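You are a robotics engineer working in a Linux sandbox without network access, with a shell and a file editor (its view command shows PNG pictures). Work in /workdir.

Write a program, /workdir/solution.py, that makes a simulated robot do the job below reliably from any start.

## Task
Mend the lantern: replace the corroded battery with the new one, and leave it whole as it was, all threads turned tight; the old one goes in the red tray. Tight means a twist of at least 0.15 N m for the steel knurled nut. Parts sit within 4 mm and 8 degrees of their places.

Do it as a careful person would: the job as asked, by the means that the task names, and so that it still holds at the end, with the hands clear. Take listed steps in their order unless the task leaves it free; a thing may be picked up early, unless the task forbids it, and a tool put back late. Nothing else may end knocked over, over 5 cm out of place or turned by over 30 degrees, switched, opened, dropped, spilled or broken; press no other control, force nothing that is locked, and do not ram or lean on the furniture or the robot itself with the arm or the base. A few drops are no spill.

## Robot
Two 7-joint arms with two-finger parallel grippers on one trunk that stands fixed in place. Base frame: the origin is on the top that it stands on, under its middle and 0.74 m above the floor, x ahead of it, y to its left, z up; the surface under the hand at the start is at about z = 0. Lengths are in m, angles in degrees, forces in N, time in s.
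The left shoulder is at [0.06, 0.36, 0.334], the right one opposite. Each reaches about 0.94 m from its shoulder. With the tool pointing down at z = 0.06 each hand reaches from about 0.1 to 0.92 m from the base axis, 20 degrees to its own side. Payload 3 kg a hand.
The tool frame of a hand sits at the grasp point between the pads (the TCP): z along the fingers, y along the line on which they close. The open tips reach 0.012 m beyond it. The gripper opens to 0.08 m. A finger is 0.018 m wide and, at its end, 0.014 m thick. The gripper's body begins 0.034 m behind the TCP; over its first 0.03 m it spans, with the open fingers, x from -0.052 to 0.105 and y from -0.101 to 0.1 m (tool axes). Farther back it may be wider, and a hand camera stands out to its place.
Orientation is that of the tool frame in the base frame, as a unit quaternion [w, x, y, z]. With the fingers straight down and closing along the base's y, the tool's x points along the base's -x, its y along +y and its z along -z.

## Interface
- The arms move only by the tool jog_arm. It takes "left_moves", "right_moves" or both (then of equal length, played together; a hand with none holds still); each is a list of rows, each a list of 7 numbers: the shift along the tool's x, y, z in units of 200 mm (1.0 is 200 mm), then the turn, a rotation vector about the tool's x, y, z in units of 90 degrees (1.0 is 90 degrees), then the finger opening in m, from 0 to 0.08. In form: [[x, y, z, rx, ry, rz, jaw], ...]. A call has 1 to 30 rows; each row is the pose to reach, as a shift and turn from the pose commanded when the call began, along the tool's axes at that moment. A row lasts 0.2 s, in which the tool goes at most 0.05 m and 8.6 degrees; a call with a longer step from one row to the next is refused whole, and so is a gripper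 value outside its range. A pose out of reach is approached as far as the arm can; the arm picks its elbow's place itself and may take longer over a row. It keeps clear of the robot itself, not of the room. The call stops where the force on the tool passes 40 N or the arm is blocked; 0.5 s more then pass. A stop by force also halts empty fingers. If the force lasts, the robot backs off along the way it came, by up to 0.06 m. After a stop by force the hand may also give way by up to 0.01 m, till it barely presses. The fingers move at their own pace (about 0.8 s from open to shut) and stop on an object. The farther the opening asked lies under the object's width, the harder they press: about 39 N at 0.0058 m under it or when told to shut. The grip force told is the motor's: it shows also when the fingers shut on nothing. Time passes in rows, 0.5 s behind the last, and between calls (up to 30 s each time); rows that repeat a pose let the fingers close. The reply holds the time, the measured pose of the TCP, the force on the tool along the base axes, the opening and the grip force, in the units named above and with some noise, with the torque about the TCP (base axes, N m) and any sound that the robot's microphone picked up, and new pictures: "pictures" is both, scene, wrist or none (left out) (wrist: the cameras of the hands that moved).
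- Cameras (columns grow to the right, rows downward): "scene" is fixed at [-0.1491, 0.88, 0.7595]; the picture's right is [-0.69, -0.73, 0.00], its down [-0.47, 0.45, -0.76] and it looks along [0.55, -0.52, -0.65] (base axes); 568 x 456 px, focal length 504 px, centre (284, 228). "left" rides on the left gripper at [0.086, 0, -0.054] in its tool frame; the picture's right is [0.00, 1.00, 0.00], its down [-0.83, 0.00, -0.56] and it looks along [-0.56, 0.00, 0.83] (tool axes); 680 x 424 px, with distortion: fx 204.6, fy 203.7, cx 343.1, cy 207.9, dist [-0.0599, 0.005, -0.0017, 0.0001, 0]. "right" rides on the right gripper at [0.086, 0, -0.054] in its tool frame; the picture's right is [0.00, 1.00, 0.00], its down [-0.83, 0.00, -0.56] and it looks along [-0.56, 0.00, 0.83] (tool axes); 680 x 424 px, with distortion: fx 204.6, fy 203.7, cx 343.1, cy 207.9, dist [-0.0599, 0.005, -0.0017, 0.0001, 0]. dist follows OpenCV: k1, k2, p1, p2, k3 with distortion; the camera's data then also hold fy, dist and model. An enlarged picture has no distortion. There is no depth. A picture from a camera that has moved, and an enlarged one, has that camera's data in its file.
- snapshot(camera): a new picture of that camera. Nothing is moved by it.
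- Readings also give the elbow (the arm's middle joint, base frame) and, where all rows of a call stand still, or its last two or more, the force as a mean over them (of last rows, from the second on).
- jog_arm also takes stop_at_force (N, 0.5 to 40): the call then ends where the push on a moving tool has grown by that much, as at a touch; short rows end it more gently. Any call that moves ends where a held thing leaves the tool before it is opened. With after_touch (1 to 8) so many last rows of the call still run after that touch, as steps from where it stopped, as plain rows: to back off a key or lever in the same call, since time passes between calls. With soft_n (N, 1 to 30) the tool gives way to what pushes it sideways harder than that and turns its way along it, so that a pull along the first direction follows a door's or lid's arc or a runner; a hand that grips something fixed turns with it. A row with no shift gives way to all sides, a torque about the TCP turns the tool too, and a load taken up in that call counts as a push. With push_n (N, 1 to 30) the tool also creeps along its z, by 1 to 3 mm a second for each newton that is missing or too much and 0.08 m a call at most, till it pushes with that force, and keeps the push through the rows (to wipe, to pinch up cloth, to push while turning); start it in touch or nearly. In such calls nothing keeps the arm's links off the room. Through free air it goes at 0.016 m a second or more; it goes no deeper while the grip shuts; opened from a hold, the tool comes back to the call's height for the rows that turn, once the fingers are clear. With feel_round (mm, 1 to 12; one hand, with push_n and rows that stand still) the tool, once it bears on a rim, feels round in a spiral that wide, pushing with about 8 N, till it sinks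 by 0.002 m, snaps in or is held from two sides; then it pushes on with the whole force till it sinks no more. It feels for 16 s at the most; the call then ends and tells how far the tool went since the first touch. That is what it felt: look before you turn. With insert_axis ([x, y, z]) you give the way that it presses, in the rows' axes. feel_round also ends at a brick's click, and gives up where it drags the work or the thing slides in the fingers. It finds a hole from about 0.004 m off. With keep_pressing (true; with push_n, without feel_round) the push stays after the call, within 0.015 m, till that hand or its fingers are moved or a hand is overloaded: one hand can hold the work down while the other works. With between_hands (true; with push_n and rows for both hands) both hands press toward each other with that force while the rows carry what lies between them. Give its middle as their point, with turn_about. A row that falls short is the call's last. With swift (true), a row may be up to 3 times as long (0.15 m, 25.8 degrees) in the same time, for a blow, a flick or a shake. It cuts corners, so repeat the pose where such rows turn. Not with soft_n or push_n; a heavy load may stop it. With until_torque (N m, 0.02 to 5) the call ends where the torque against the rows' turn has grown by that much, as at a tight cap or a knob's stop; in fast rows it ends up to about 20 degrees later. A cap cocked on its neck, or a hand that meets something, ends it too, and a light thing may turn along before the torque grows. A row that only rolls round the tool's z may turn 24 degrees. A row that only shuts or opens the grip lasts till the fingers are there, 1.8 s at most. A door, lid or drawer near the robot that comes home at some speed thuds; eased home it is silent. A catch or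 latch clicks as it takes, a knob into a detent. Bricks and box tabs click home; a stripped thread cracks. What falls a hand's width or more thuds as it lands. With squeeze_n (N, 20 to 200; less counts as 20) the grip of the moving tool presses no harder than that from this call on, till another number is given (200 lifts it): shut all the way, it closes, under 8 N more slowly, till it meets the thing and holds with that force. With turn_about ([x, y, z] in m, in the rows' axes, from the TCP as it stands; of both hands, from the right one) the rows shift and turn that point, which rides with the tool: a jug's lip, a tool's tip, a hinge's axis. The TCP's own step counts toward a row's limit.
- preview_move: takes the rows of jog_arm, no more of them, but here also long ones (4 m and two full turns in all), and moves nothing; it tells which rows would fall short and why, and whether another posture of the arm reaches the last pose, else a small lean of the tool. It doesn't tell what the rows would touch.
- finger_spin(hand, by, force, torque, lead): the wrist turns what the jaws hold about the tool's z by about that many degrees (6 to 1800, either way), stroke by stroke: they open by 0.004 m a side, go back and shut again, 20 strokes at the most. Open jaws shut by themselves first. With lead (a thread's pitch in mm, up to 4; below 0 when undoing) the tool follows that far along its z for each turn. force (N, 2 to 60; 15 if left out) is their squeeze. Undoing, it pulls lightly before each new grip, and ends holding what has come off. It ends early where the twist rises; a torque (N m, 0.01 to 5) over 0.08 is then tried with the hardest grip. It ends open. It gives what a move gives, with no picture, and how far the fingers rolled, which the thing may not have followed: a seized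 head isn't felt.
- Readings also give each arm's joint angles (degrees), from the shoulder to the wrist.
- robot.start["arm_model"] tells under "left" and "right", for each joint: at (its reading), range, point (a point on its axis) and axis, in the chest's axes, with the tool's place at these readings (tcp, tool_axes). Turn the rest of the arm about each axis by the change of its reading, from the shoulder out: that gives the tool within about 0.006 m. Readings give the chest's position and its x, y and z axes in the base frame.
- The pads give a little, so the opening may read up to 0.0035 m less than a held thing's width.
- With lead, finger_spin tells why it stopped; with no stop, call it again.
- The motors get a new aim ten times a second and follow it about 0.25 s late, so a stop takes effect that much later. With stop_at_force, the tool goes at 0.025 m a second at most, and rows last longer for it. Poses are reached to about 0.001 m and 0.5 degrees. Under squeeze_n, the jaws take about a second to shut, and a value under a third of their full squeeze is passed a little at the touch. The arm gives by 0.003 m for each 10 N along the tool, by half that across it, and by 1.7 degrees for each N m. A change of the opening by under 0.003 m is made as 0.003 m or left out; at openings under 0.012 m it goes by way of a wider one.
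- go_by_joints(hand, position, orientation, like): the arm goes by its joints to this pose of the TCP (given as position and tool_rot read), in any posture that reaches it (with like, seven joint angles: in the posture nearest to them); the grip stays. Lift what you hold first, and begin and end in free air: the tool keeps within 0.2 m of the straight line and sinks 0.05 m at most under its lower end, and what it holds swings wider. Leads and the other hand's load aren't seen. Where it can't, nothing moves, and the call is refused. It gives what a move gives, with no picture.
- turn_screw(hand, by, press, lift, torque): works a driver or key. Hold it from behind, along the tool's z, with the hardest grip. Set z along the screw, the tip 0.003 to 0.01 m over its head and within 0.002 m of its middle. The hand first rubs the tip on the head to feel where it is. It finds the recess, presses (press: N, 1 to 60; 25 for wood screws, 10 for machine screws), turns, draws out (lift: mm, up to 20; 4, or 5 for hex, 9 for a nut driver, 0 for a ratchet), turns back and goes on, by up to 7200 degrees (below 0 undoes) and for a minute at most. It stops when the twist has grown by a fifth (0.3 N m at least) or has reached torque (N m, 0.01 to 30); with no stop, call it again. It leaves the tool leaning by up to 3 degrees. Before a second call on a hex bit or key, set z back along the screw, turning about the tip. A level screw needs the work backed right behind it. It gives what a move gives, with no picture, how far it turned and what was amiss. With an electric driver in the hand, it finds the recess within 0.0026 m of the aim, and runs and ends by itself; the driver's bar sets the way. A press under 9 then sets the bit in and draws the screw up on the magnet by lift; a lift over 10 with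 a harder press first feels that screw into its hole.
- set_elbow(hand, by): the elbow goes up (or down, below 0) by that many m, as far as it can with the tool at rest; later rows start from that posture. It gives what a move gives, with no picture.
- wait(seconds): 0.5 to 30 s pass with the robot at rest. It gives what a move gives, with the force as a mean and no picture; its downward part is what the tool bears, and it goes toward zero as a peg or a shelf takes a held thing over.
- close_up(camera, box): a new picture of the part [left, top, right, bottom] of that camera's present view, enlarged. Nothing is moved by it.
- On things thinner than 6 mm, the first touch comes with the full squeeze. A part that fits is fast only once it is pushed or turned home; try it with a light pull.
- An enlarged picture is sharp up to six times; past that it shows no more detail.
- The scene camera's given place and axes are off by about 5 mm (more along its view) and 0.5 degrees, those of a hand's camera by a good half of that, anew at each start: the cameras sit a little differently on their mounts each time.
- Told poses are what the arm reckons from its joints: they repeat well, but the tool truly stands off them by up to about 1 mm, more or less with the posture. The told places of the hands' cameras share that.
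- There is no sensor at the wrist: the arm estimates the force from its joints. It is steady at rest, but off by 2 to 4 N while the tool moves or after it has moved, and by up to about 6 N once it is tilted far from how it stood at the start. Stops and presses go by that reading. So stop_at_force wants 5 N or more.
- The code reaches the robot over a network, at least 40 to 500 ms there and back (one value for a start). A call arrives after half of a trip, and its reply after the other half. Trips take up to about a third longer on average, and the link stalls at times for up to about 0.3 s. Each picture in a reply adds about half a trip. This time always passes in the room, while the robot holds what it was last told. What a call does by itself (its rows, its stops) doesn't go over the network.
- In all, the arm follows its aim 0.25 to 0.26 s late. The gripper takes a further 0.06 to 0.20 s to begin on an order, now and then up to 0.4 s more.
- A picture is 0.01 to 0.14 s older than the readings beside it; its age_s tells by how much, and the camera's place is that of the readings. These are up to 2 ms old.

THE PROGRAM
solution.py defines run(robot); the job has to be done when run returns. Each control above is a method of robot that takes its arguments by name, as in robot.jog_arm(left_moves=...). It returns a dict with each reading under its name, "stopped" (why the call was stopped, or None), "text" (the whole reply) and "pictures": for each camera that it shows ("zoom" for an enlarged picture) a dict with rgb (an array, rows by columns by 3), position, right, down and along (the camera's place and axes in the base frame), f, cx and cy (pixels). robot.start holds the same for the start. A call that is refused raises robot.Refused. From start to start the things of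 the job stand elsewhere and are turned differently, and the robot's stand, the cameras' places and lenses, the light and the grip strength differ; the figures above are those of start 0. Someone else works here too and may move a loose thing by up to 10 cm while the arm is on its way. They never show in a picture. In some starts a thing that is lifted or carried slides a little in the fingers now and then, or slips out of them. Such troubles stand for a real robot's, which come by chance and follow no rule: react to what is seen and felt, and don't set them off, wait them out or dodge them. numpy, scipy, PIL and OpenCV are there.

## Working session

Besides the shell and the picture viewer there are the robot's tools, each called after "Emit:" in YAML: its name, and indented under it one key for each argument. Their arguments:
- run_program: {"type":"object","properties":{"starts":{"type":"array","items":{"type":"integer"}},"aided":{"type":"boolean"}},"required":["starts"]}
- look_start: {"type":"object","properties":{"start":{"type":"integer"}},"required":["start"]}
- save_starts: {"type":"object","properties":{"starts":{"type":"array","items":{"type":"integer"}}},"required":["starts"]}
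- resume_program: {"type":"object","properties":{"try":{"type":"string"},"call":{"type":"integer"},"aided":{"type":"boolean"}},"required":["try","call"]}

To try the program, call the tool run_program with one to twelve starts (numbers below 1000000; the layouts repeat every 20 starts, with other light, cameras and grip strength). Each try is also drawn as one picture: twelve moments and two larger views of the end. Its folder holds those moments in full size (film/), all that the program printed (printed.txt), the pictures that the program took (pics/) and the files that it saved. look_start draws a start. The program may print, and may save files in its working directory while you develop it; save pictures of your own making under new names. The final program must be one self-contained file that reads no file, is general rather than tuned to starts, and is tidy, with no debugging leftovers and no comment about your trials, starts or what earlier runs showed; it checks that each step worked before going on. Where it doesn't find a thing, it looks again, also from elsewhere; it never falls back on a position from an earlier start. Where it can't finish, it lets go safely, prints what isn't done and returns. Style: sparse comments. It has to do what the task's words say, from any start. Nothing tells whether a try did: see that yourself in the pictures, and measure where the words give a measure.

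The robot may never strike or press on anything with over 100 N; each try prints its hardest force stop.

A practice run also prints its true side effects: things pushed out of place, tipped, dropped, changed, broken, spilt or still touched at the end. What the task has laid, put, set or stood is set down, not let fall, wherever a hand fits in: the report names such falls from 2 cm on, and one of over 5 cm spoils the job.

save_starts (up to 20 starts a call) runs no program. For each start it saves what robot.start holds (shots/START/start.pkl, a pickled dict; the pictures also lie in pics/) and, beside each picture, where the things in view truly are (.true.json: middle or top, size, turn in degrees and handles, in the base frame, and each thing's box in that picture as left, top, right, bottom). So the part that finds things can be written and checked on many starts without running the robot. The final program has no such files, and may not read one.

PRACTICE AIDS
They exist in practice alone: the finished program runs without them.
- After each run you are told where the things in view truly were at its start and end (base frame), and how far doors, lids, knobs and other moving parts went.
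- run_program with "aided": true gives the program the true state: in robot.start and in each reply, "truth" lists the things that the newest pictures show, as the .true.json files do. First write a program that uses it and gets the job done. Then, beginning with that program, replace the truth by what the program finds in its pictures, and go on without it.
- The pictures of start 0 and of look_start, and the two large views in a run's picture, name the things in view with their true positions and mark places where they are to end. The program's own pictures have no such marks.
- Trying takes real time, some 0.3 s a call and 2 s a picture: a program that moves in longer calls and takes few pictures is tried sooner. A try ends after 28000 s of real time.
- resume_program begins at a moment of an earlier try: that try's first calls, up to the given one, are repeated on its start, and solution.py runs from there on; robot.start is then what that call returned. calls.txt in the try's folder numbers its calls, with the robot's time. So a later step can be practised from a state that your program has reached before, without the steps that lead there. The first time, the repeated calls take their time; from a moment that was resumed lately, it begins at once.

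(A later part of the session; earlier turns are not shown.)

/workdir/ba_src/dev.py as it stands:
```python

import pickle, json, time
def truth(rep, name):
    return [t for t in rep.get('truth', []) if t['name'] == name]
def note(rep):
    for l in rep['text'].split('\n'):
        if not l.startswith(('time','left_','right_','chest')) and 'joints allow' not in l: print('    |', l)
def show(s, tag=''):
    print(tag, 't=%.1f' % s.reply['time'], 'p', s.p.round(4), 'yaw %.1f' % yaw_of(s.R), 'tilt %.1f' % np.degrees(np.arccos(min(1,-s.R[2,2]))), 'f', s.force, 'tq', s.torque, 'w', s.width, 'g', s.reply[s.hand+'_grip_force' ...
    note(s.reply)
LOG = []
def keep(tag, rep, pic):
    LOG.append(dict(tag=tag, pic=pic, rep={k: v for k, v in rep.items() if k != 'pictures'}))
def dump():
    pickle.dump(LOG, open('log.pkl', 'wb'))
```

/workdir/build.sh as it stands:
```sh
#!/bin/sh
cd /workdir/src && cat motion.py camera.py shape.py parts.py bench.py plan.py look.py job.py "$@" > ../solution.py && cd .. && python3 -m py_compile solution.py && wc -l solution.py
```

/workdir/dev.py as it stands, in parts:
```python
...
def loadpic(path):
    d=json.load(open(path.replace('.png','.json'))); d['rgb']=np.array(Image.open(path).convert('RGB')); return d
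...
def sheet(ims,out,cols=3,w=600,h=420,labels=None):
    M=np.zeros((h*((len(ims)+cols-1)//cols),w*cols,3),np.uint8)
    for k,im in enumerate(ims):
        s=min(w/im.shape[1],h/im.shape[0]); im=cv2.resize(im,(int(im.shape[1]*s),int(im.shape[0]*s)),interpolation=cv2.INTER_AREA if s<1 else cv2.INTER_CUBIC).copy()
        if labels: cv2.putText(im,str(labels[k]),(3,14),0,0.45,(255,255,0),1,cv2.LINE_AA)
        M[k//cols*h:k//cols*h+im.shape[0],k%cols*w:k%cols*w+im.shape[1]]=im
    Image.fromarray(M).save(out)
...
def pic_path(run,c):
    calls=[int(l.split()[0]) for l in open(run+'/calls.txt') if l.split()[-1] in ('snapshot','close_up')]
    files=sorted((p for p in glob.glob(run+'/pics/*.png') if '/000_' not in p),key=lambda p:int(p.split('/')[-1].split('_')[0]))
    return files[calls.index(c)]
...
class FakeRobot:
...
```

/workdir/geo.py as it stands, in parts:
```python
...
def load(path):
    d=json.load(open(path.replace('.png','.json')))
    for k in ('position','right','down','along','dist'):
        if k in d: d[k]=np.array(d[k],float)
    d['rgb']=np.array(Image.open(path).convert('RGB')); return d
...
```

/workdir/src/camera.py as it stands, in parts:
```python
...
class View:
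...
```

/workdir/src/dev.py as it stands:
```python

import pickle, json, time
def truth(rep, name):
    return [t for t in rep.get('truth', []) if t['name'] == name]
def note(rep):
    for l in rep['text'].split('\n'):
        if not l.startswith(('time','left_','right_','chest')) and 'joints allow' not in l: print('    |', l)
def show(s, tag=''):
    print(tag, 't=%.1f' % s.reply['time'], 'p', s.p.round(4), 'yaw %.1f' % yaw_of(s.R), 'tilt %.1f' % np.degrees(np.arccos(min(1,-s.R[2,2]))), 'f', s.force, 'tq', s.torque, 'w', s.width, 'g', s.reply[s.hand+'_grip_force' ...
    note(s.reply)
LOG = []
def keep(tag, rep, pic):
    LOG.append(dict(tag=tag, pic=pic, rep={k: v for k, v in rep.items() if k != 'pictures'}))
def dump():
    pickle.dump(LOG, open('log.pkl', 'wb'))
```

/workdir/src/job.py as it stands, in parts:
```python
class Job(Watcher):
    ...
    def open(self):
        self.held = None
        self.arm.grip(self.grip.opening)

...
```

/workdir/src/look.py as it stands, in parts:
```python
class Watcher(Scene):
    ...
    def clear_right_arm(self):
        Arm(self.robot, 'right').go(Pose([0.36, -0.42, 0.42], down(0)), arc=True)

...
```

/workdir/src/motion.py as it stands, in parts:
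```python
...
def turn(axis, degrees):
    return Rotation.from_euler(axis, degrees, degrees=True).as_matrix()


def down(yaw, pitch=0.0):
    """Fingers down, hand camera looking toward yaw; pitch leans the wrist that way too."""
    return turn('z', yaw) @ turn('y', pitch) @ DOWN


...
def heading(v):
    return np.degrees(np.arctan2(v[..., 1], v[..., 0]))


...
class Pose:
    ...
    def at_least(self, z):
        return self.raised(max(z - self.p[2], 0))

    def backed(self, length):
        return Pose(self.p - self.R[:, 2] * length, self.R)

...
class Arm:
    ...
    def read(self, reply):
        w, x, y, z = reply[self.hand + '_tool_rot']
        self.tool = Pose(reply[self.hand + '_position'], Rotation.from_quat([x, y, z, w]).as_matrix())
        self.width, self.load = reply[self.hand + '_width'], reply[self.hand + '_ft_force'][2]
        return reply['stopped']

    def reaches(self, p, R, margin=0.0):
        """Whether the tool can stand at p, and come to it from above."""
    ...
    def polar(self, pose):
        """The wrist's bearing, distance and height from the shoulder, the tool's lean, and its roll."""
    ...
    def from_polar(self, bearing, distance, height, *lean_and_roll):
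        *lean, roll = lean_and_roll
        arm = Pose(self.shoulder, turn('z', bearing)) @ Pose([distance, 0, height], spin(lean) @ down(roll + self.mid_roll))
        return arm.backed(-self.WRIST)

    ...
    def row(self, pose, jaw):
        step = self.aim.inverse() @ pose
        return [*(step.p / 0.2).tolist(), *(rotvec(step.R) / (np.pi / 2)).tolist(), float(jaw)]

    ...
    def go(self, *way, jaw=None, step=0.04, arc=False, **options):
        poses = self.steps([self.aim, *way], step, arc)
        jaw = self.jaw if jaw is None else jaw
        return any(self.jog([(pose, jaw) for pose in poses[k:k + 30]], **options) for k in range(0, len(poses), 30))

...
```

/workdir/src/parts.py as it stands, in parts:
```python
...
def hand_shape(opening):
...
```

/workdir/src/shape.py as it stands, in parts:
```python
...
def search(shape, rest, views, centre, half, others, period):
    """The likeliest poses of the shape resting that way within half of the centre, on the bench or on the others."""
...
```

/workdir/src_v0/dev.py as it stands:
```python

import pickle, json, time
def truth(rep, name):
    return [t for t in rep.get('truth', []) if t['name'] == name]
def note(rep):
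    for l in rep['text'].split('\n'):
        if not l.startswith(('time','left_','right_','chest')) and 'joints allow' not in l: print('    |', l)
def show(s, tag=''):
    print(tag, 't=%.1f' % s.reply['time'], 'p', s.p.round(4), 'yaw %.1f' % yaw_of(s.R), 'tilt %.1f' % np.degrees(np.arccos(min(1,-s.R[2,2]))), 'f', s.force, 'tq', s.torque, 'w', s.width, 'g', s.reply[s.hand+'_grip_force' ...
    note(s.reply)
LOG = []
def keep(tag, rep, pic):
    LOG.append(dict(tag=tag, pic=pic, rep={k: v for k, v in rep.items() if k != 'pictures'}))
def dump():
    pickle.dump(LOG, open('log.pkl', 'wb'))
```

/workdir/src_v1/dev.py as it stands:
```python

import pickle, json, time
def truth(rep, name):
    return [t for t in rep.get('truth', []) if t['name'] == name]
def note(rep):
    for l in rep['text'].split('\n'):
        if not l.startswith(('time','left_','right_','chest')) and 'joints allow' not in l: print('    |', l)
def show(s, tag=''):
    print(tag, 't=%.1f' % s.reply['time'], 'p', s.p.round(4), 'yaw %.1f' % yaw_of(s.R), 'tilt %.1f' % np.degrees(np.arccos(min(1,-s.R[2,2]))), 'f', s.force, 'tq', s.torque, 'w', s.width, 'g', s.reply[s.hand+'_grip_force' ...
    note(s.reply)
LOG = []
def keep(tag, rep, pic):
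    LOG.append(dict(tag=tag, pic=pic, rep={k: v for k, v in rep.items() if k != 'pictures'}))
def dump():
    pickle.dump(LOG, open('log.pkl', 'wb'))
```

```bash
cd /workdir && grep -n -E "^(DROP|FAILED|EXAMINE|FIND|SEE_ON|    cands|!!)" runs/022_start113/trace.txt | cut -c1-220 | head -40; ls -la runs/022_start113 | head; ls -lat --time-style=full-iso runs | head -30 | awk '{print $7, $9}' | cut -c1-60
```

```text
24:    cands lantern half 0.2 2.2s [0.47 0.64 r0 [281 421  73]] [0.25 0.51 r0 [328 419  73]] [0.10 0.25 r0 [265 438  73]] [0.09 0.24 r0 [263 410  73]]
26:    cands new battery half 0.2 1.1s [0.56 0.89 r0 [233 225  52]] [0.23 0.70 r0 [233 225  52]] [0.16 0.44 r0 [231 232  52]] [0.16 0.39 r0 [237 234  52]]
27:    cands red tray half 0.2 1.1s [0.45 0.53 r0 [150 613  15]] [0.44 0.51 r0 [150 613  15]] [0.29 0.34 r0 [157 607  15]] [0.29 0.41 r0 [160 618  15]]
174:DROP nut
182:FIND nut t232
190:    cands nut half 0.13 2.6s [0.54 0.67 r2 [352 548   7]] [0.38 0.59 r1 [352 550  11]] [0.36 0.54 r1 [351 549  11]] [0.36 0.49 r0 [352 548   7]]
191:EXAMINE nut t243
200:    cands nut half 0.025 1.8s [0.53 0.62 r2 [352 548   7]] [0.32 0.39 r0 [351 548   7]] [0.24 0.37 r1 [352 549  11]] [0.21 0.32 r1 [353 548  11]]
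352:DROP nut
360:FIND nut t476
368:    cands nut half 0.13 8.0s [0.21 0.43 r1 [487 487  11]] [0.18 0.38 r1 [488 489  11]] [0.16 0.33 r2 [491 551   7]] [0.14 0.39 r1 [492 497  11]]
369:EXAMINE nut t489
377:    cands nut half 0.025 3.9s [0.16 0.31 r1 [489 486  11]] [0.13 0.27 r1 [489 492  11]] [0.11 0.26 r1 [487 492  11]] [0.09 0.30 r1 [492 502  11]]
378:EXAMINE nut t514
386:    cands nut half 0.025 3.9s [0.11 0.22 r2 [494 549   7]] [0.08 0.17 r1 [492 548  11]] [0.08 0.23 r1 [483 514  11]] [0.08 0.19 r1 [495 550  11]]
387:EXAMINE nut t535
395:    cands nut half 0.025 3.3s [0.13 0.26 r1 [489 490  11]] [0.11 0.34 r1 [491 500  11]] [0.10 0.29 r1 [484 512  11]] [0.09 0.20 r2 [495 549   7]]
402:    cands nut half 0.2 23.9s [0.23 0.49 r1 [490 486  11]] [0.23 0.53 r1 [490 383  11]] [0.23 0.46 r1 [489 384  11]] [0.21 0.46 r1 [487 486  11]]
403:EXAMINE nut t575
411:    cands nut half 0.025 1.8s [0.16 0.32 r1 [489 487  11]] [0.15 0.30 r1 [489 487  11]] [0.12 0.24 r1 [489 491  11]] [0.10 0.24 r1 [487 491  11]]
412:EXAMINE nut t616
421:    cands nut half 0.025 2.3s [0.14 0.28 r1 [490 387  11]] [0.14 0.27 r1 [489 388  11]] [0.11 0.24 r1 [491 385  11]] [0.09 0.30 r1 [493 400  11]]
422:EXAMINE nut t635
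429:    cands nut half 0.025 1.8s [0.13 0.27 r1 [489 490  11]] [0.11 0.31 r1 [484 514  11]] [0.10 0.21 r2 [494 549   7]] [0.07 0.22 r0 [494 517   7]]
436:    cands nut half 0.35 126.0s [0.42 0.75 r1 [377 811  11]] [0.40 0.71 r1 [377 842  11]] [0.40 0.71 r1 [376 842  11]] [0.37 0.65 r1 [380 811  11]]
437:EXAMINE nut t671
444:    cands nut half 0.025 2.1s [0.18 0.32 r1 [379 814  11]] [0.14 0.33 r2 [378 837   7]] [0.13 0.26 r1 [378 824  11]] [0.13 0.26 r1 [375 837  11]]
445:EXAMINE nut t716
453:    cands nut half 0.025 2.9s [0.18 0.29 r1 [379 837  11]] [0.17 0.31 r1 [379 813  11]] [0.16 0.34 r1 [375 818  11]] [0.14 0.32 r2 [379 812   7]]
454:EXAMINE nut t735
462:    cands nut half 0.025 2.8s [0.19 0.41 r1 [472 839  11]] [0.18 0.41 r1 [473 841  11]] [0.16 0.36 r2 [474 841   7]] [0.16 0.32 r0 [470 841   7]]
463:!! Trouble the nut is nowhere to be seen
464:FAILED the nut is nowhere to be seen
477:DROP handle
485:FIND handle t782
493:    cands handle half 0.13 6.0s [0.60 0.81 r0 [407 197  22]] [0.23 0.41 r0 [406 208  22]] [0.23 0.45 r0 [400 202  22]] [0.19 0.41 r4 [406 198  22]]
494:EXAMINE handle t797
502:    cands handle half 0.025 10.4s [0.61 0.76 r0 [407 197  22]] [0.20 0.36 r0 [406 209  22]] [0.18 0.34 r4 [405 198  22]] [0.14 0.24 r1 [404 196  21]]
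519:DROP handle
527:FIND handle t854
total 2020
drwxr-xr-x  4 agent agent    4096 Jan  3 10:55 .
drwxr-xr-x 65 agent agent    4096 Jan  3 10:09 ..
-rw-r--r--  1 agent agent   11467 Jan  1  1970 calls.txt
drwxr-xr-x  2 agent agent    4096 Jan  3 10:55 film
-rw-r--r--  1 agent agent 1490563 Jan  1  1970 film.png
-rw-r--r--  1 agent agent  164923 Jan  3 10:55 finds.pkl
-rw-r--r--  1 agent agent   67024 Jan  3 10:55 fits.pkl
-rw-r--r--  1 agent agent  128342 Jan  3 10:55 height.pkl
drwxr-xr-x  2 agent agent   12288 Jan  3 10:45 pics
 
11:31:55.418446695 ..
11:30:16.998451115 022_start107
11:27:21.650458989 022_start105
11:24:17.382467265 022_start101
10:55:51.842543859 022_start113
10:54:11.190548379 022_start117
10:45:47.702570990 022_start112
10:45:21.590572163 022_start116
10:21:49.334635585 022_start103
10:09:46.422668051 .
09:42:21.434741925 021_start12
09:27:56.374780774 020_start0
09:24:29.922790046 020_start13
09:24:10.278790928 020_start9
09:23:35.470792491 020_start14
09:23:30.126792731 020_start12
09:22:58.570794148 020_start4
09:20:52.166799825 020_start8
09:16:08.642812557 020_start11
09:07:51.726834873 020_start6
09:05:23.038841551 020_start10
09:05:06.618842288 020_start2
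09:04:43.878843309 020_start15
08:37:03.802917862 019_start1
08:34:48.098923956 019_start3
07:03:31.463169906 018_start5
06:45:02.607219703 017_start5
06:10:08.303313756 016_start5
06:09:29.507315498 016_start7
```

```bash
cd /workdir && cat > lost.py <<'EOF'
from dev import *
def finds(run): return pickle.load(open(f'runs/{run}/finds.pkl','rb'))
def setup(run,f):
    job=Job(FakeRobot(int(run.split('start')[1]))); job.lens.mount=f['mount'].copy(); job.lens.cast=f['cast']
    for p,q in zip(job.parts,f['poses']): p.pose=Pose(*q) if q else None
    job.mounted=[job.parts[i] for i in f['mounted']]
    V=[View(loadpic(pic_path('runs/'+run,c)),job.lens,[(hand_shape(h[0]),Pose(h[1],h[2]))]) for c,h in zip(f['views'],f['hands'])]
    return job,job.parts[f['part']],V
if __name__=='__main__':
    for s in (101,105,107,112,113,116,117):
        run=f'022_start{s}'; L=open(f'runs/{run}/trace.txt').read().split('\n')
        for i,l in enumerate(L):
            if l.startswith('FAILED') and 'nowhere' in l:
                j=max(k for k in range(i) if L[k].startswith('DROP')); name=L[j].split()[-1]
                call=next(int(x.split()[0][1:]) for x in L[j:] if x.startswith('  #'))
                print(s,L[j],call,[x.strip() for x in L[j:i] if x.startswith('      T') and name in x][:4])
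                print('    ',[x.strip()[:200] for x in L[j:i] if 'cands' in x][:2])
EOF
python3 lost.py
```

```text
101 DROP hood 498 ['T lantern hood (-0.41, 0.338, -0.716, 82.0, 180)']
     ['cands hood half 0.13 2.7s [0.20 0.37 r2 [304 507  29]] [0.19 0.39 r0 [320 507  23]] [0.18 0.38 r3 [320 506  24]] [0.18 0.34 r2 [304 507  29]]', 'cands hood half 0.025 5.0s [0.10 0.24 r1 [303 503  53]] [0.09 0.24 r3 [317 503  24]] [0.09 0.22 r0 [317 502  23]] [0.09 0.25 r0 [312 502  78]]']
107 DROP nut 114 ['T steel knurled nut (0.72, -0.783, -0.729, 27.0, 90)']
     ['cands nut half 0.13 2.2s [0.10 0.30 r0 [391 421 176]] [0.09 0.30 r1 [390 425 179]] [0.07 0.34 r1 [393 436 179]] [0.06 0.29 r2 [376 465 138]]', 'cands nut half 0.025 1.8s [0.07 0.23 r2 [410 411 176]] [0.06 0.31 r0 [404 408 176]] [0.00 0.00 r0 [395 435   7]] [0.00 0.00 r1 [393 431  11]]']
107 DROP handle 359 ['T lantern handle (0.275, 0.535, 0.039, 153.0, 31)']
     ['cands handle half 0.13 6.4s [0.26 0.36 r0 [277 539  22]] [0.23 0.38 r4 [278 541  22]] [0.20 0.33 r1 [271 542  21]] [0.20 0.34 r1 [276 543  21]]', 'cands handle half 0.025 10.1s [0.19 0.26 r0 [279 543  22]] [0.16 0.27 r4 [277 540  22]] [0.14 0.22 r1 [269 539  21]] [0.12 0.23 r3 [278 545  38]]']
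112 DROP hood 260 ['T lantern hood (0.402, 0.519, 0.043, -166.0, 54)']
     ['cands hood half 0.13 5.1s [0.18 0.28 r3 [408 518  24]] [0.16 0.28 r2 [376 502  29]] [0.16 0.24 r0 [408 519  23]] [0.16 0.28 r2 [376 501  29]]', 'cands hood half 0.025 7.0s [0.11 0.17 r3 [408 518  24]] [0.10 0.15 r0 [408 518  23]] [0.10 0.17 r2 [411 533  29]] [0.09 0.14 r2 [409 526  29]]']
113 DROP nut 180 ['T steel knurled nut (0.467, 0.839, 0.011, 69.0, 90)']
     ['cands nut half 0.13 8.0s [0.21 0.43 r1 [487 487  11]] [0.18 0.38 r1 [488 489  11]] [0.16 0.33 r2 [491 551   7]] [0.14 0.39 r1 [492 497  11]]', 'cands nut half 0.025 3.9s [0.16 0.31 r1 [489 486  11]] [0.13 0.27 r1 [489 492  11]] [0.11 0.26 r1 [487 492  11]] [0.09 0.30 r1 [492 502  11]]']
117 DROP hood 353 []
     ['cands hood half 0.13 4.7s [0.39 0.45 r3 [391 252  24]] [0.37 0.43 r0 [391 252  23]] [0.33 0.46 r2 [391 254  29]] [0.31 0.43 r2 [391 254  29]]', 'cands hood half 0.025 5.4s [0.20 0.23 r3 [392 253  24]] [0.19 0.22 r0 [392 253  23]] [0.16 0.22 r2 [392 255  29]] [0.16 0.22 r2 [392 255  29]]']
```

```bash
cd /workdir && for d in runs/0{18,19,20,21}_*; do grep -n -B1 "held thing left" $d/trace.txt | grep -E "^[0-9]+:  #" | cut -c1-150 | while read l; do n=${l%%:*}; echo "$d $(head -$n $d/trace.txt | grep -E '^[A-Z_]+ ' | tail -2 | tr '\n' ' ') | ${l#*:}"; done; done | cut -c6-230
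```

```text
020_start0 SET_DOWN t536 PUT_ON new battery t560  |   #211 t562 jog13  [0.312, 0.1591, 0.2116] yaw -100.3 tilt 0.3 f [1.5, -0.9, -1.6] tz 0.11 w 0.0 STOP stopped in row 3 (left hand): the held thing
020_start0 PICK_UP new battery t572 PUT_ON new battery t586  |   #226 t588 jog13  [0.3082, 0.161, 0.2219] yaw -100.5 tilt 0.2 f [0.4, -0.4, 0.3] tz -0.04 w 0.0 STOP stopped in row 3 (left hand): the held thing
020_start0 PICK_UP handle t711 PUT_ON handle t726  |   #289 t728 jog16  [0.3996, 0.1904, 0.1645] yaw 49.9 tilt 0.1 f [-0.5, -0.9, -3.2] tz 0.06 w 0.0 STOP stopped in row 4 (left hand): the held thing
020_start10 PARK contact bridge t425 SET_DOWN t425  |   #175 t427 jog17  [0.3732, 0.3972, 0.18] yaw -74.5 tilt 0.2 f [3.2, -1.8, -1.0] tz -0.28 w 0.0 STOP stopped in row 1 (left hand): the held thing
020_start11 PICK_UP nut t822 PUT_ON nut t836  |   #355 t838 jog17  [0.3399, 0.1511, 0.1782] yaw -80.0 tilt 0.2 f [-0.5, 2.4, -1.0] tz 0.07 w 0.0 STOP stopped in row 4 (left hand): the held thing
020_start6 PARK nut t228 SET_DOWN t228  |   #81 t234 jog10  [0.42, 0.6301, 0.0562] yaw -60.1 tilt 0.3 f [-0.1, 0.1, -0.3] tz 0.04 w 0.0 STOP stopped in row 10 (left hand): the held thing l
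020_start6 PICK_UP hood t643 PUT_ON hood t659  |   #246 t662 jog18  [0.3188, 0.1685, 0.2144] yaw -108.0 tilt 0.2 f [0.5, -1.2, -1.8] tz -0.05 w 0.0154 STOP stopped in row 11 (left hand): the heldgrep: runs/018_start5/trace.txt: No such file or directory
grep: runs/021_start12/trace.txt: No such file or directory
```

```bash
cd /workdir && cat runs/022_start*/trace.txt | grep -oE "(would meet[^|;.]*|joint [0-9, ]+ at its end|falls short[^|;.]*|out of reach[^|;.]*)" | sed 's/[0-9]\+\.[0-9]*/N/g' | sort | uniq -c | sort -rn | head; cat runs/022_start*/trace.txt | grep -E "would meet|at its end" | awk 'NR%25==1' | cut -c1-330 | head -12
```

```text
    153 out of reach, approached as far as the arm can: row 1 (row 1: the arm would meet the other arm
     25 out of reach, approached as far as the arm can: row 2 (row 2: the arm would meet the other arm
      9 out of reach, approached as far as the arm can: row 2 (row 2: joint 3, 7 at its end (1 is at the shoulder)
      6 out of reach, approached as far as the arm can: row 2 (row 2: the arm would meet the robot's body
      4 out of reach, approached as far as the arm can: row 3 (row 3: the arm would meet the robot's body
      4 out of reach, approached as far as the arm can: row 22 (row 22: the arm would meet the other arm
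      3 out of reach, approached as far as the arm can: row 6 (row 6: the arm would meet the other arm
      2 out of reach, approached as far as the arm can: row 9 (row 9: the arm would meet the robot's body
      2 out of reach, approached as far as the arm can: row 8 (row 8: the arm would meet the other arm
      2 out of reach, approached as far as the arm can: row 4 (row 4: the arm would meet the other arm
  #111 t291 jog26  [0.3901, 0.3238, 0.1975] yaw -128.7 tilt 31.1 f [0.2, 2.5, 2.5] tz -0.03 w 0.0203  left hand out of reach, approached as far as the arm can: row 15 (row 15: the arm would meet the robot's body; short by 0.024 m and 6.0 degrees)
  #924 t2912 jog23  [0.3918, 0.2002, 0.1976] yaw 34.5 tilt 52.2 f [-0.2, -1.0, -6.7] tz 0.12 w 0.0471  left hand out of reach, approached as far as the arm can: row 19 (row 19: joint 3, 7 at its end (1 is at the shoulder); short by 0.008 m and 7.0 degrees) | hardest press of base, trunk or arm so far: 40 N | stops so far: 4, the
  #482 t1268 jog5  [0.1033, -0.1866, 0.1627] yaw 100.0 tilt 0.5 f [0.0, 0.2, -1.7] tz -0.18 w 0.0671  left hand out of reach, approached as far as the arm can: row 1 (row 1: the arm would meet the other arm; short by 0.008 m and 0.0 degrees) | stops so far: 20, the hardest at 220 N
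  #438 t1288 jog30  [0.1059, -0.1755, 0.1697] yaw 121.0 tilt 40.1 f [-0.9, -0.3, -0.2] tz 0.1 w 0.058  left hand out of reach, approached as far as the arm can: row 1 (row 1: the arm would meet the other arm; short by 0.032 m and 0.0 degrees)
  #481 t1441 jog26  [0.1236, -0.1568, 0.1445] yaw 103.5 tilt 39.8 f [-0.9, 0.7, 1.6] tz -0.12 w 0.031  left hand out of reach, approached as far as the arm can: row 1 (row 1: the arm would meet the other arm; short by 0.03 m and 0.0 degrees)
  #532 t1504 jog5  [0.1236, -0.1568, 0.1444] yaw 103.5 tilt 39.8 f [-1.0, 0.8, 1.7] tz -0.12 w 0.067  left hand out of reach, approached as far as the arm can: row 1 (row 1: the arm would meet the other arm; short by 0.008 m and 0.0 degrees)
  #464 t1205 jog30  [0.1531, -0.1722, 0.2837] yaw 142.5 tilt 26.2 f [0.4, 0.4, 1.2] tz -0.13 w 0.0191  left hand out of reach, approached as far as the arm can: row 1 (row 1: the arm would meet the other arm; short by 0.025 m and 0.0 degrees) | stops so far: 10, the hardest at 133 N
  #511 t1288 jog5  [0.1532, -0.1725, 0.2833] yaw 142.5 tilt 26.2 f [0.2, -0.1, 1.4] tz -0.07 w 0.0673  left hand out of reach, approached as far as the arm can: row 1 (row 1: the arm would meet the other arm; short by 0.008 m and 0.0 degrees) | stops so far: 10, the hardest at 133 N
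  #588 t1478 jog12  [0.1568, -0.208, 0.344] yaw 148.2 tilt 9.3 f [0.8, 0.7, -5.2] tz 0.04 w 0.0468  left hand out of reach, approached as far as the arm can: row 2 (row 2: the arm would meet the other arm; short by 0.022 m and 7.0 degrees) | stops so far: 12, the hardest at 118 N
  #631 t1585 jog5  [0.1398, -0.1961, 0.1821] yaw 158.8 tilt 7.7 f [1.7, 0.9, -0.7] tz 0.01 w 0.067  left hand out of reach, approached as far as the arm can: row 1 (row 1: the arm would meet the other arm; short by 0.008 m and 0.0 degrees) | stops so far: 12, the hardest at 118 N
```

```bash
cd /workdir && awk '/^DROP/{n++} n==2' runs/022_start105/trace.txt | grep -E "^(!!|DROP|FAILED|LIFT|EXAMINE|    grip|    parking|    cands|    fit|      T steel)|STOP" | cut -c1-165 | head -48
```

```text
DROP nut
    cands nut half 0.13 2.3s [0.51 0.65 r2 [345 579   7]] [0.42 0.59 r0 [346 578   7]] [0.40 0.63 r1 [346 578  11]] [0.35 0.54 r1 [345 580  11]]
EXAMINE nut t436
    cands nut half 0.025 2.1s [0.52 0.58 r2 [345 579   7]] [0.23 0.29 r0 [345 579   7]] [0.21 0.32 r1 [344 579  11]] [0.21 0.31 r1 [346 578  11]]
    grip 32 [-4.  0. -3.] w 0.0215 lean 30 effort 0.16 togo 3.5 0.6s
LIFT nut t454
    fit NUT see [0.3448 0.5794 0.014 ] yaw -79.0 tilt 180.0 moved [-0.4 -0.1  0. ] 1.6 share 0.74 
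    parking [ 0.0996 -0.1945  0.0106] rest 1 tip 10 lean 50 effort 0.06 6.4s
!! Trouble the arm fell short
    parking [0.33  0.635 0.014] rest 2 tip 10 lean 20 effort 0.00 9.0s
  #199 t511 jog18 {'stop_at_force': 6} [0.3314, 0.6353, 0.0191] yaw -140.0 tilt 20.1 f [0.7, 0.4, 1.2] tz 0.14 w 0.0204 STOP stopped in row 18 (left hand): the force
    fit NUT see [0.3304 0.633  0.014 ] yaw -145.1 tilt 180.0 moved [ 0.4 -2.   0. ] -5.1 share 0.66 
    grip 32 [-4.  0. -3.] w 0.0215 lean 30 effort 0.00 togo 3.5 0.4s
LIFT nut t514
    fit NUT see [0.3303 0.6327 0.014 ] yaw -149.4 tilt 180.0 moved [-0.2 -0.2  0. ] -4.3 share 0.73 
    parking [0.345 0.5   0.014] rest 2 tip 0 lean 30 effort 0.06 9.9s
  #210 t541 jog18 {'stop_at_force': 6} [0.3446, 0.504, 0.0173] yaw -79.9 tilt 29.9 f [1.3, -0.4, 0.3] tz 0.07 w 0.0204 STOP stopped in row 18 (left hand): the force 
    fit NUT see [0.3448 0.5001 0.014 ] yaw -77.5 tilt 180.0 moved [-0.2  0.1  0. ] 2.5 share 0.81 
    grip 32 [-4.  0. -3.] w 0.0215 lean 30 effort 0.06 togo 3.5 0.4s
LIFT nut t543
    fit NUT see [0.3448 0.5005 0.014 ] yaw -76.6 tilt 180.0 moved [-0.   0.5  0. ] 0.9 share 0.80 
    parking [0.345 0.5   0.014] rest 2 tip 0 lean 30 effort 0.06 9.9s
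  #221 t567 jog18 {'stop_at_force': 6} [0.3443, 0.5043, 0.0172] yaw -79.9 tilt 30.2 f [0.4, 0.9, 1.4] tz 0.14 w 0.0201 STOP stopped in row 18 (left hand): the force 
      T steel knurled nut (0.346, 0.499, 0.007, 86.0, 180)
    fit NUT see [0.3453 0.5001 0.014 ] yaw -78.3 tilt 180.0 moved [0.3 0.1 0. ] 1.7 share 0.85 
    grip 32 [-4.  0. -3.] w 0.0215 lean 30 effort 0.06 togo 3.5 0.2s
LIFT nut t570
      T steel knurled nut (0.317, 0.17, 0.007, 59.0, 0)
    fit NUT see [0.3451 0.4998 0.014 ] yaw -78.8 tilt 180.0 moved [-0.3 -0.4  0. ] -0.5 share 0.84 
    parking [0.345 0.5   0.014] rest 2 tip 0 lean 30 effort 0.06 4.8s
  #232 t588 jog18 {'stop_at_force': 6} [0.3439, 0.504, 0.0173] yaw -80.2 tilt 29.9 f [1.1, -0.8, 2.8] tz 0.03 w 0.0201 STOP stopped in row 18 (left hand): the force 
      T steel knurled nut (0.345, 0.499, 0.007, 84.0, 180)
    fit NUT see [0.3444 0.4997 0.014 ] yaw -81.4 tilt 180.0 moved [-0.6 -0.3  0. ] -1.4 share 0.87 
    grip 32 [-4.  0. -3.] w 0.0215 lean 30 effort 0.06 togo 3.5 0.2s
LIFT nut t591
    fit NUT see [0.3444 0.5    0.014 ] yaw -80.6 tilt 180.0 moved [0.  0.3 0. ] 0.8 share 0.84 
    parking [0.345 0.5   0.014] rest 2 tip 0 lean 30 effort 0.06 4.8s
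  #243 t609 jog18 {'stop_at_force': 6} [0.3444, 0.5038, 0.0202] yaw -79.8 tilt 30.0 f [2.1, -0.9, 2.0] tz 0.15 w 0.0201 STOP stopped in row 17 (left hand): the force
      T steel knurled nut (0.346, 0.499, 0.007, 85.0, 180)
    fit NUT see [0.345  0.5001 0.014 ] yaw -79.8 tilt 180.0 moved [0.  0.1 0. ] 0.2 share 0.83 
    grip 32 [-4.  0. -3.] w 0.0215 lean 30 effort 0.06 togo 3.5 0.2s
LIFT nut t612
    fit NUT see [0.3451 0.4999 0.014 ] yaw -79.0 tilt 180.0 moved [ 0.  -0.2  0. ] 0.8 share 0.81 
    parking [0.345 0.5   0.014] rest 2 tip 0 lean 30 effort 0.06 7.0s
  #254 t632 jog18 {'stop_at_force': 6} [0.3443, 0.5037, 0.0172] yaw -79.9 tilt 30.0 f [2.2, -0.5, -0.3] tz -0.11 w 0.0204 STOP stopped in row 18 (left hand): the for
!! Trouble stopped in row 18 (left hand): the force on the tool passed its limit at 40 N (the readings are from after the stop); the commanded pose is now the measur
    parking [0.33  0.635 0.014] rest 2 tip 0 lean 30 effort 0.00 9.2s
  #256 t649 jog18 {'stop_at_force': 6} [0.3325, 0.6371, 0.0174] yaw -140.0 tilt 29.9 f [0.6, -0.3, 0.8] tz -0.02 w 0.0204 STOP stopped in row 18 (left hand): the for
```

```bash
cd /workdir && cat > src/x5.py <<'EOF'


def run(robot):
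    job = Job(robot); job.clear_right_arm(); arm = job.arm
    arm.go(arm.aim.at_least(0.33), Pose([0.38, 0.4, 0.25], down(-45)), arc=True)
    rng = np.random.default_rng(1); out = []
    while len(out) < 1200:
        p = np.array([rng.uniform(0.05, 0.52), rng.uniform(0.0, 0.85), rng.uniform(0.015, 0.1)])
        pitch = rng.uniform(-60, 45) * (rng.random() < 0.85)
        tool = Pose(p, down(rng.uniform(0, 360), pitch))
        if not (arm.reaches(tool.p, tool.R, 0.004).all() and arm.reaches(tool.backed(0.06).p, tool.R, 0.004).all()): continue
        if np.linalg.norm((p - arm.shoulder)[:2]) < 0.15: continue
        way = [arm.aim, tool.backed(0.06).at_least(0.25), tool.backed(0.06), tool]
        poses = []
        for a, b, n in zip(way, way[1:], (22, 6, 2)):
            poses += [arm.from_polar(*(arm.polar(a) * (1 - t) + arm.polar(b) * t)) for t in np.arange(1, n + 1) / n]
        try: text = robot.preview_move(left_moves=[arm.row(q, 0.05) for q in poses])['text']
        except robot.Refused as e: text = 'REFUSED ' + str(e)
        out.append((tool.p, tool.R, pitch, [l for l in text.split('\n') if not l.startswith(('time', 'left_', 'right_', 'chest'))]))
    import pickle; pickle.dump(out, open('prev.pkl', 'wb')); print(out[0][3])
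EOF
./build.sh x5.py
```

```text
1378 solution.py
```

Emit:
run_program:
  starts: [0]

```text
start 0: the program ran to its end; ended at 444 s after 1202 calls; force stops 0; side effects: none; picture: runs/023_start0/film.png
truly, at the start (base frame, m): orange lantern middle [0.285, 0.407, 0.074], turned -96.0 degrees; new battery middle [0.262, 0.219, 0.053], turned -92.0 degrees; lantern hood middle [0.308, 0.405, 0.101], turned -96.0 degrees; lantern handle middle [0.308, 0.405, 0.147], turned -96.0 degrees; steel knurled nut middle [0.313, 0.447, 0.138], turned -96.0 degrees; steel knurled nut middle [0.304, 0.362, 0.138], turned -96.0 degrees; scrap tray top [0.312, 0.608, 0.004], turned -81.0 degrees; leaflet middle [0.582, -0.12, 0.133], turned -90.0 degrees; long valve cover middle [0.398, 0.03, 0.007], turned -90.0 degrees; leaflet middle [0.546, 0.417, 0.133], turned -90.0 degrees; red tray middle [0.312, 0.608, 0.015], turned -81.0 degrees; refilled battery middle [0.298, -0.12, 0.058], turned -90.0 degrees; rubber valve cap middle [0.283, 0.002, 0.006], turned -90.0 degrees; rubber valve cap middle [0.283, 0.048, 0.006], turned -90.0 degrees; rubber valve cap middle [0.283, 0.094, 0.006], turned -90.0 degrees
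truly, at the end (base frame, m): orange lantern middle [0.285, 0.407, 0.074], turned -96.0 degrees; new battery middle [0.262, 0.219, 0.053], turned -92.0 degrees; lantern hood middle [0.308, 0.405, 0.101], turned -96.0 degrees; lantern handle middle [0.308, 0.405, 0.147], turned -96.0 degrees; steel knurled nut middle [0.313, 0.447, 0.138], turned -96.0 degrees; steel knurled nut middle [0.304, 0.362, 0.138], turned -96.0 degrees; scrap tray top [0.312, 0.608, 0.004], turned -81.0 degrees; leaflet middle [0.546, 0.417, 0.133], turned -90.0 degrees; red bolt carton middle [0.408, 0.284, 0.01], turned -98.0 degrees; red tray middle [0.312, 0.608, 0.015], turned -81.0 degrees; plate pack middle [0.371, -0.416, 0.06], turned -90.0 degrees; plate pack middle [0.371, -0.478, 0.06], turned -90.0 degrees; plate pack middle [0.265, -0.416, 0.06], turned -90.0 degrees; plate pack middle [0.265, -0.478, 0.06], turned -90.0 degrees; rubber valve cap middle [0.283, 0.094, 0.006], turned -90.0 degrees; rubber valve cap middle [0.233, 0.094, 0.006], turned -90.0 degrees
['left hand would fall short: row 21, 22, 23, 24, 25, 26, 27, 28, 29, 30 (row 21: joint 2, 7 at its end (1 is at the shoulder); short by 0.003 m and 33.0 degrees; another posture of the arm reaches the last pose)']
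```

```bash
cd /workdir && cat > t12.py <<'EOF'
from dev import *
import re, collections
D=pickle.load(open('runs/023_start0/prev.pkl','rb')); job=Job(FakeRobot(0)); arm=job.arm
rows=[]
for p,R,pitch,text in D:
    t=' '.join(text); m=re.search(r'short: row ([\d, ]+) \(row \d+: ([^;(]*)',t)
    why=m.group(2).strip() if m else 'ok'; rr=[int(x) for x in m.group(1).split(',')] if m else []
    tool=Pose(p,R); pol=arm.polar(tool.backed(0.06).at_least(0.25)); pol0=arm.polar(tool)
    out=heading(p-arm.shoulder); lean=turn('z',-out)@(-R[:,2])
    rows.append((why,30 in rr,pitch,pol0[6],pol[6],np.degrees(np.arcsin(lean[0])),np.degrees(np.arcsin(lean[1])),np.linalg.norm((p-arm.shoulder)[:2]),out,p[1]))
print(collections.Counter((r[0],r[1]) for r in rows).most_common())
A=np.array([r[2:] for r in rows]); why=np.array([r[0] for r in rows])
import matplotlib; matplotlib.use('Agg'); import matplotlib.pyplot as plt
f,ax=plt.subplots(2,3,figsize=(17,10)); names='pitch roll rollhigh leanout leanleft r bearing y'.split()
for a,(i,j) in zip(ax.flat,((1,0),(3,4),(5,3),(1,4),(6,5),(1,3))):
    for w in sorted(set(why),key=lambda w:w!='ok'):
        k=why==w; a.scatter(A[k,i],A[k,j],s=6 if w=='ok' else 16,label=w,c='0.7' if w=='ok' else None)
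    a.set_xlabel(names[i]); a.set_ylabel(names[j])
ax[0,0].legend(fontsize=7); plt.tight_layout(); plt.savefig('v/m.png',dpi=80)
EOF
python3 t12.py
```

```text
[(('ok', False), 1110), (('joint 2, 7 at its end', True), 43), (("the arm would meet the robot's body", True), 26), (('joint 2, 7 at its end', False), 8), (('joint 7 at its end', False), 6), (('joint 7 at its end', True), 4), (("the arm would meet the robot's body", False), 2), (("the arm can't take that pose from this posture", False), 1)]Traceback (most recent call last):
  File "/workdir/t12.py", line 13, in <module>
    import matplotlib; matplotlib.use('Agg'); import matplotlib.pyplot as plt
    ^^^^^^^^^^^^^^^^^
ModuleNotFoundError: No module named 'matplotlib'
```

```bash
cd /workdir && sed -i '/^import matplotlib/,$d' t12.py && cat >> t12.py <<'EOF'
names='pitch roll rollhigh leanout leanleft r bearing y'.split(); ims=[]
for i,j in ((1,0),(3,4),(5,3),(1,4),(6,5),(1,3)):
    im=np.full((380,540,3),255,np.uint8); lo=A.min(0); hi=A.max(0)
    for a,w in sorted(zip(A.tolist(),why),key=lambda x:x[1]!='ok'):
        c=(190,190,190) if w=='ok' else (255,0,0) if 'body' in w else (0,0,255) if '2, 7' in w else (0,160,0)
        cv2.circle(im,(int(20+500*(a[i]-lo[i])/(hi[i]-lo[i])),int(360-330*(a[j]-lo[j])/(hi[j]-lo[j]))),2 if w=='ok' else 3,c,-1)
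    cv2.putText(im,f'x {names[i]} {lo[i]:.2f}..{hi[i]:.2f}   y {names[j]} {lo[j]:.2f}..{hi[j]:.2f}',(5,15),0,0.5,(0,0,0),1,cv2.LINE_AA); ims.append(im)
sheet(ims,'v/m.png',3,540,380)
EOF
python3 t12.py >/dev/null
```

```text
(no output)
```

View /workdir/v/m.png

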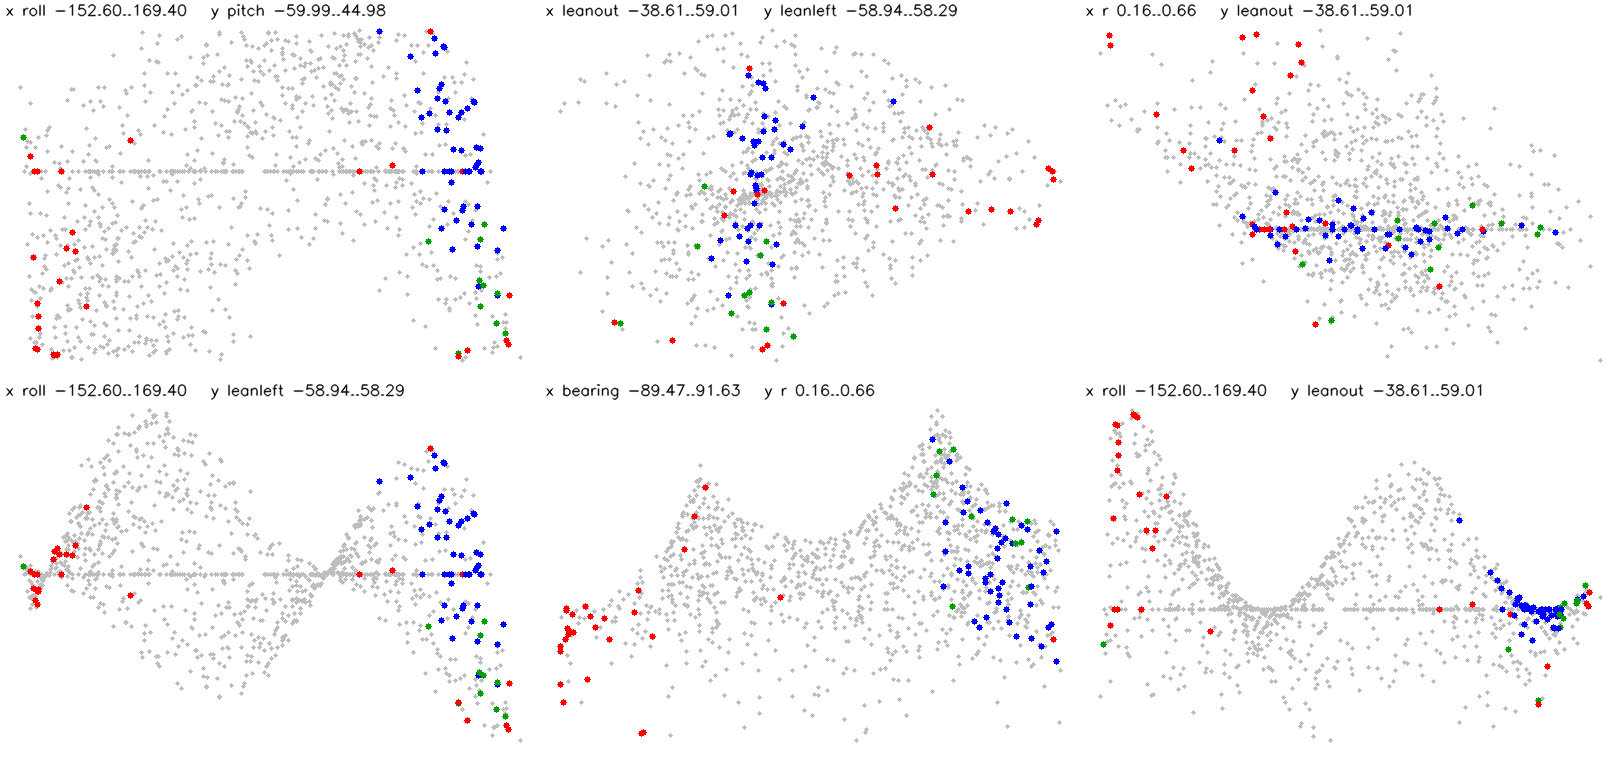

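```bash
cd /workdir && sed -i 's/for i,j in ((1,0),(3,4),(5,3),(1,4),(6,5),(1,3))/for i,j in ((6,1),(6,3))/; s/sheet(ims,.v\/m.png.,3/sheet(ims,"v\/m.png",2/' t12.py && python3 t12.py >/dev/null; python3 - <<'EOF'
import pickle,re
D=pickle.load(open('/workdir/runs/023_start0/prev.pkl','rb'))
print([d[3] for d in D if 'short' not in d[3][0]][:2])
import collections
print(collections.Counter(re.sub(r'[\d.]+','N',' '.join(d[3]))[:200] for d in D if 'short' not in d[3][0]).most_common(4))
EOF
```

```text
[['every row is in reach'], ['every row is in reach']]
[('every row is in reach', 1110)]
```

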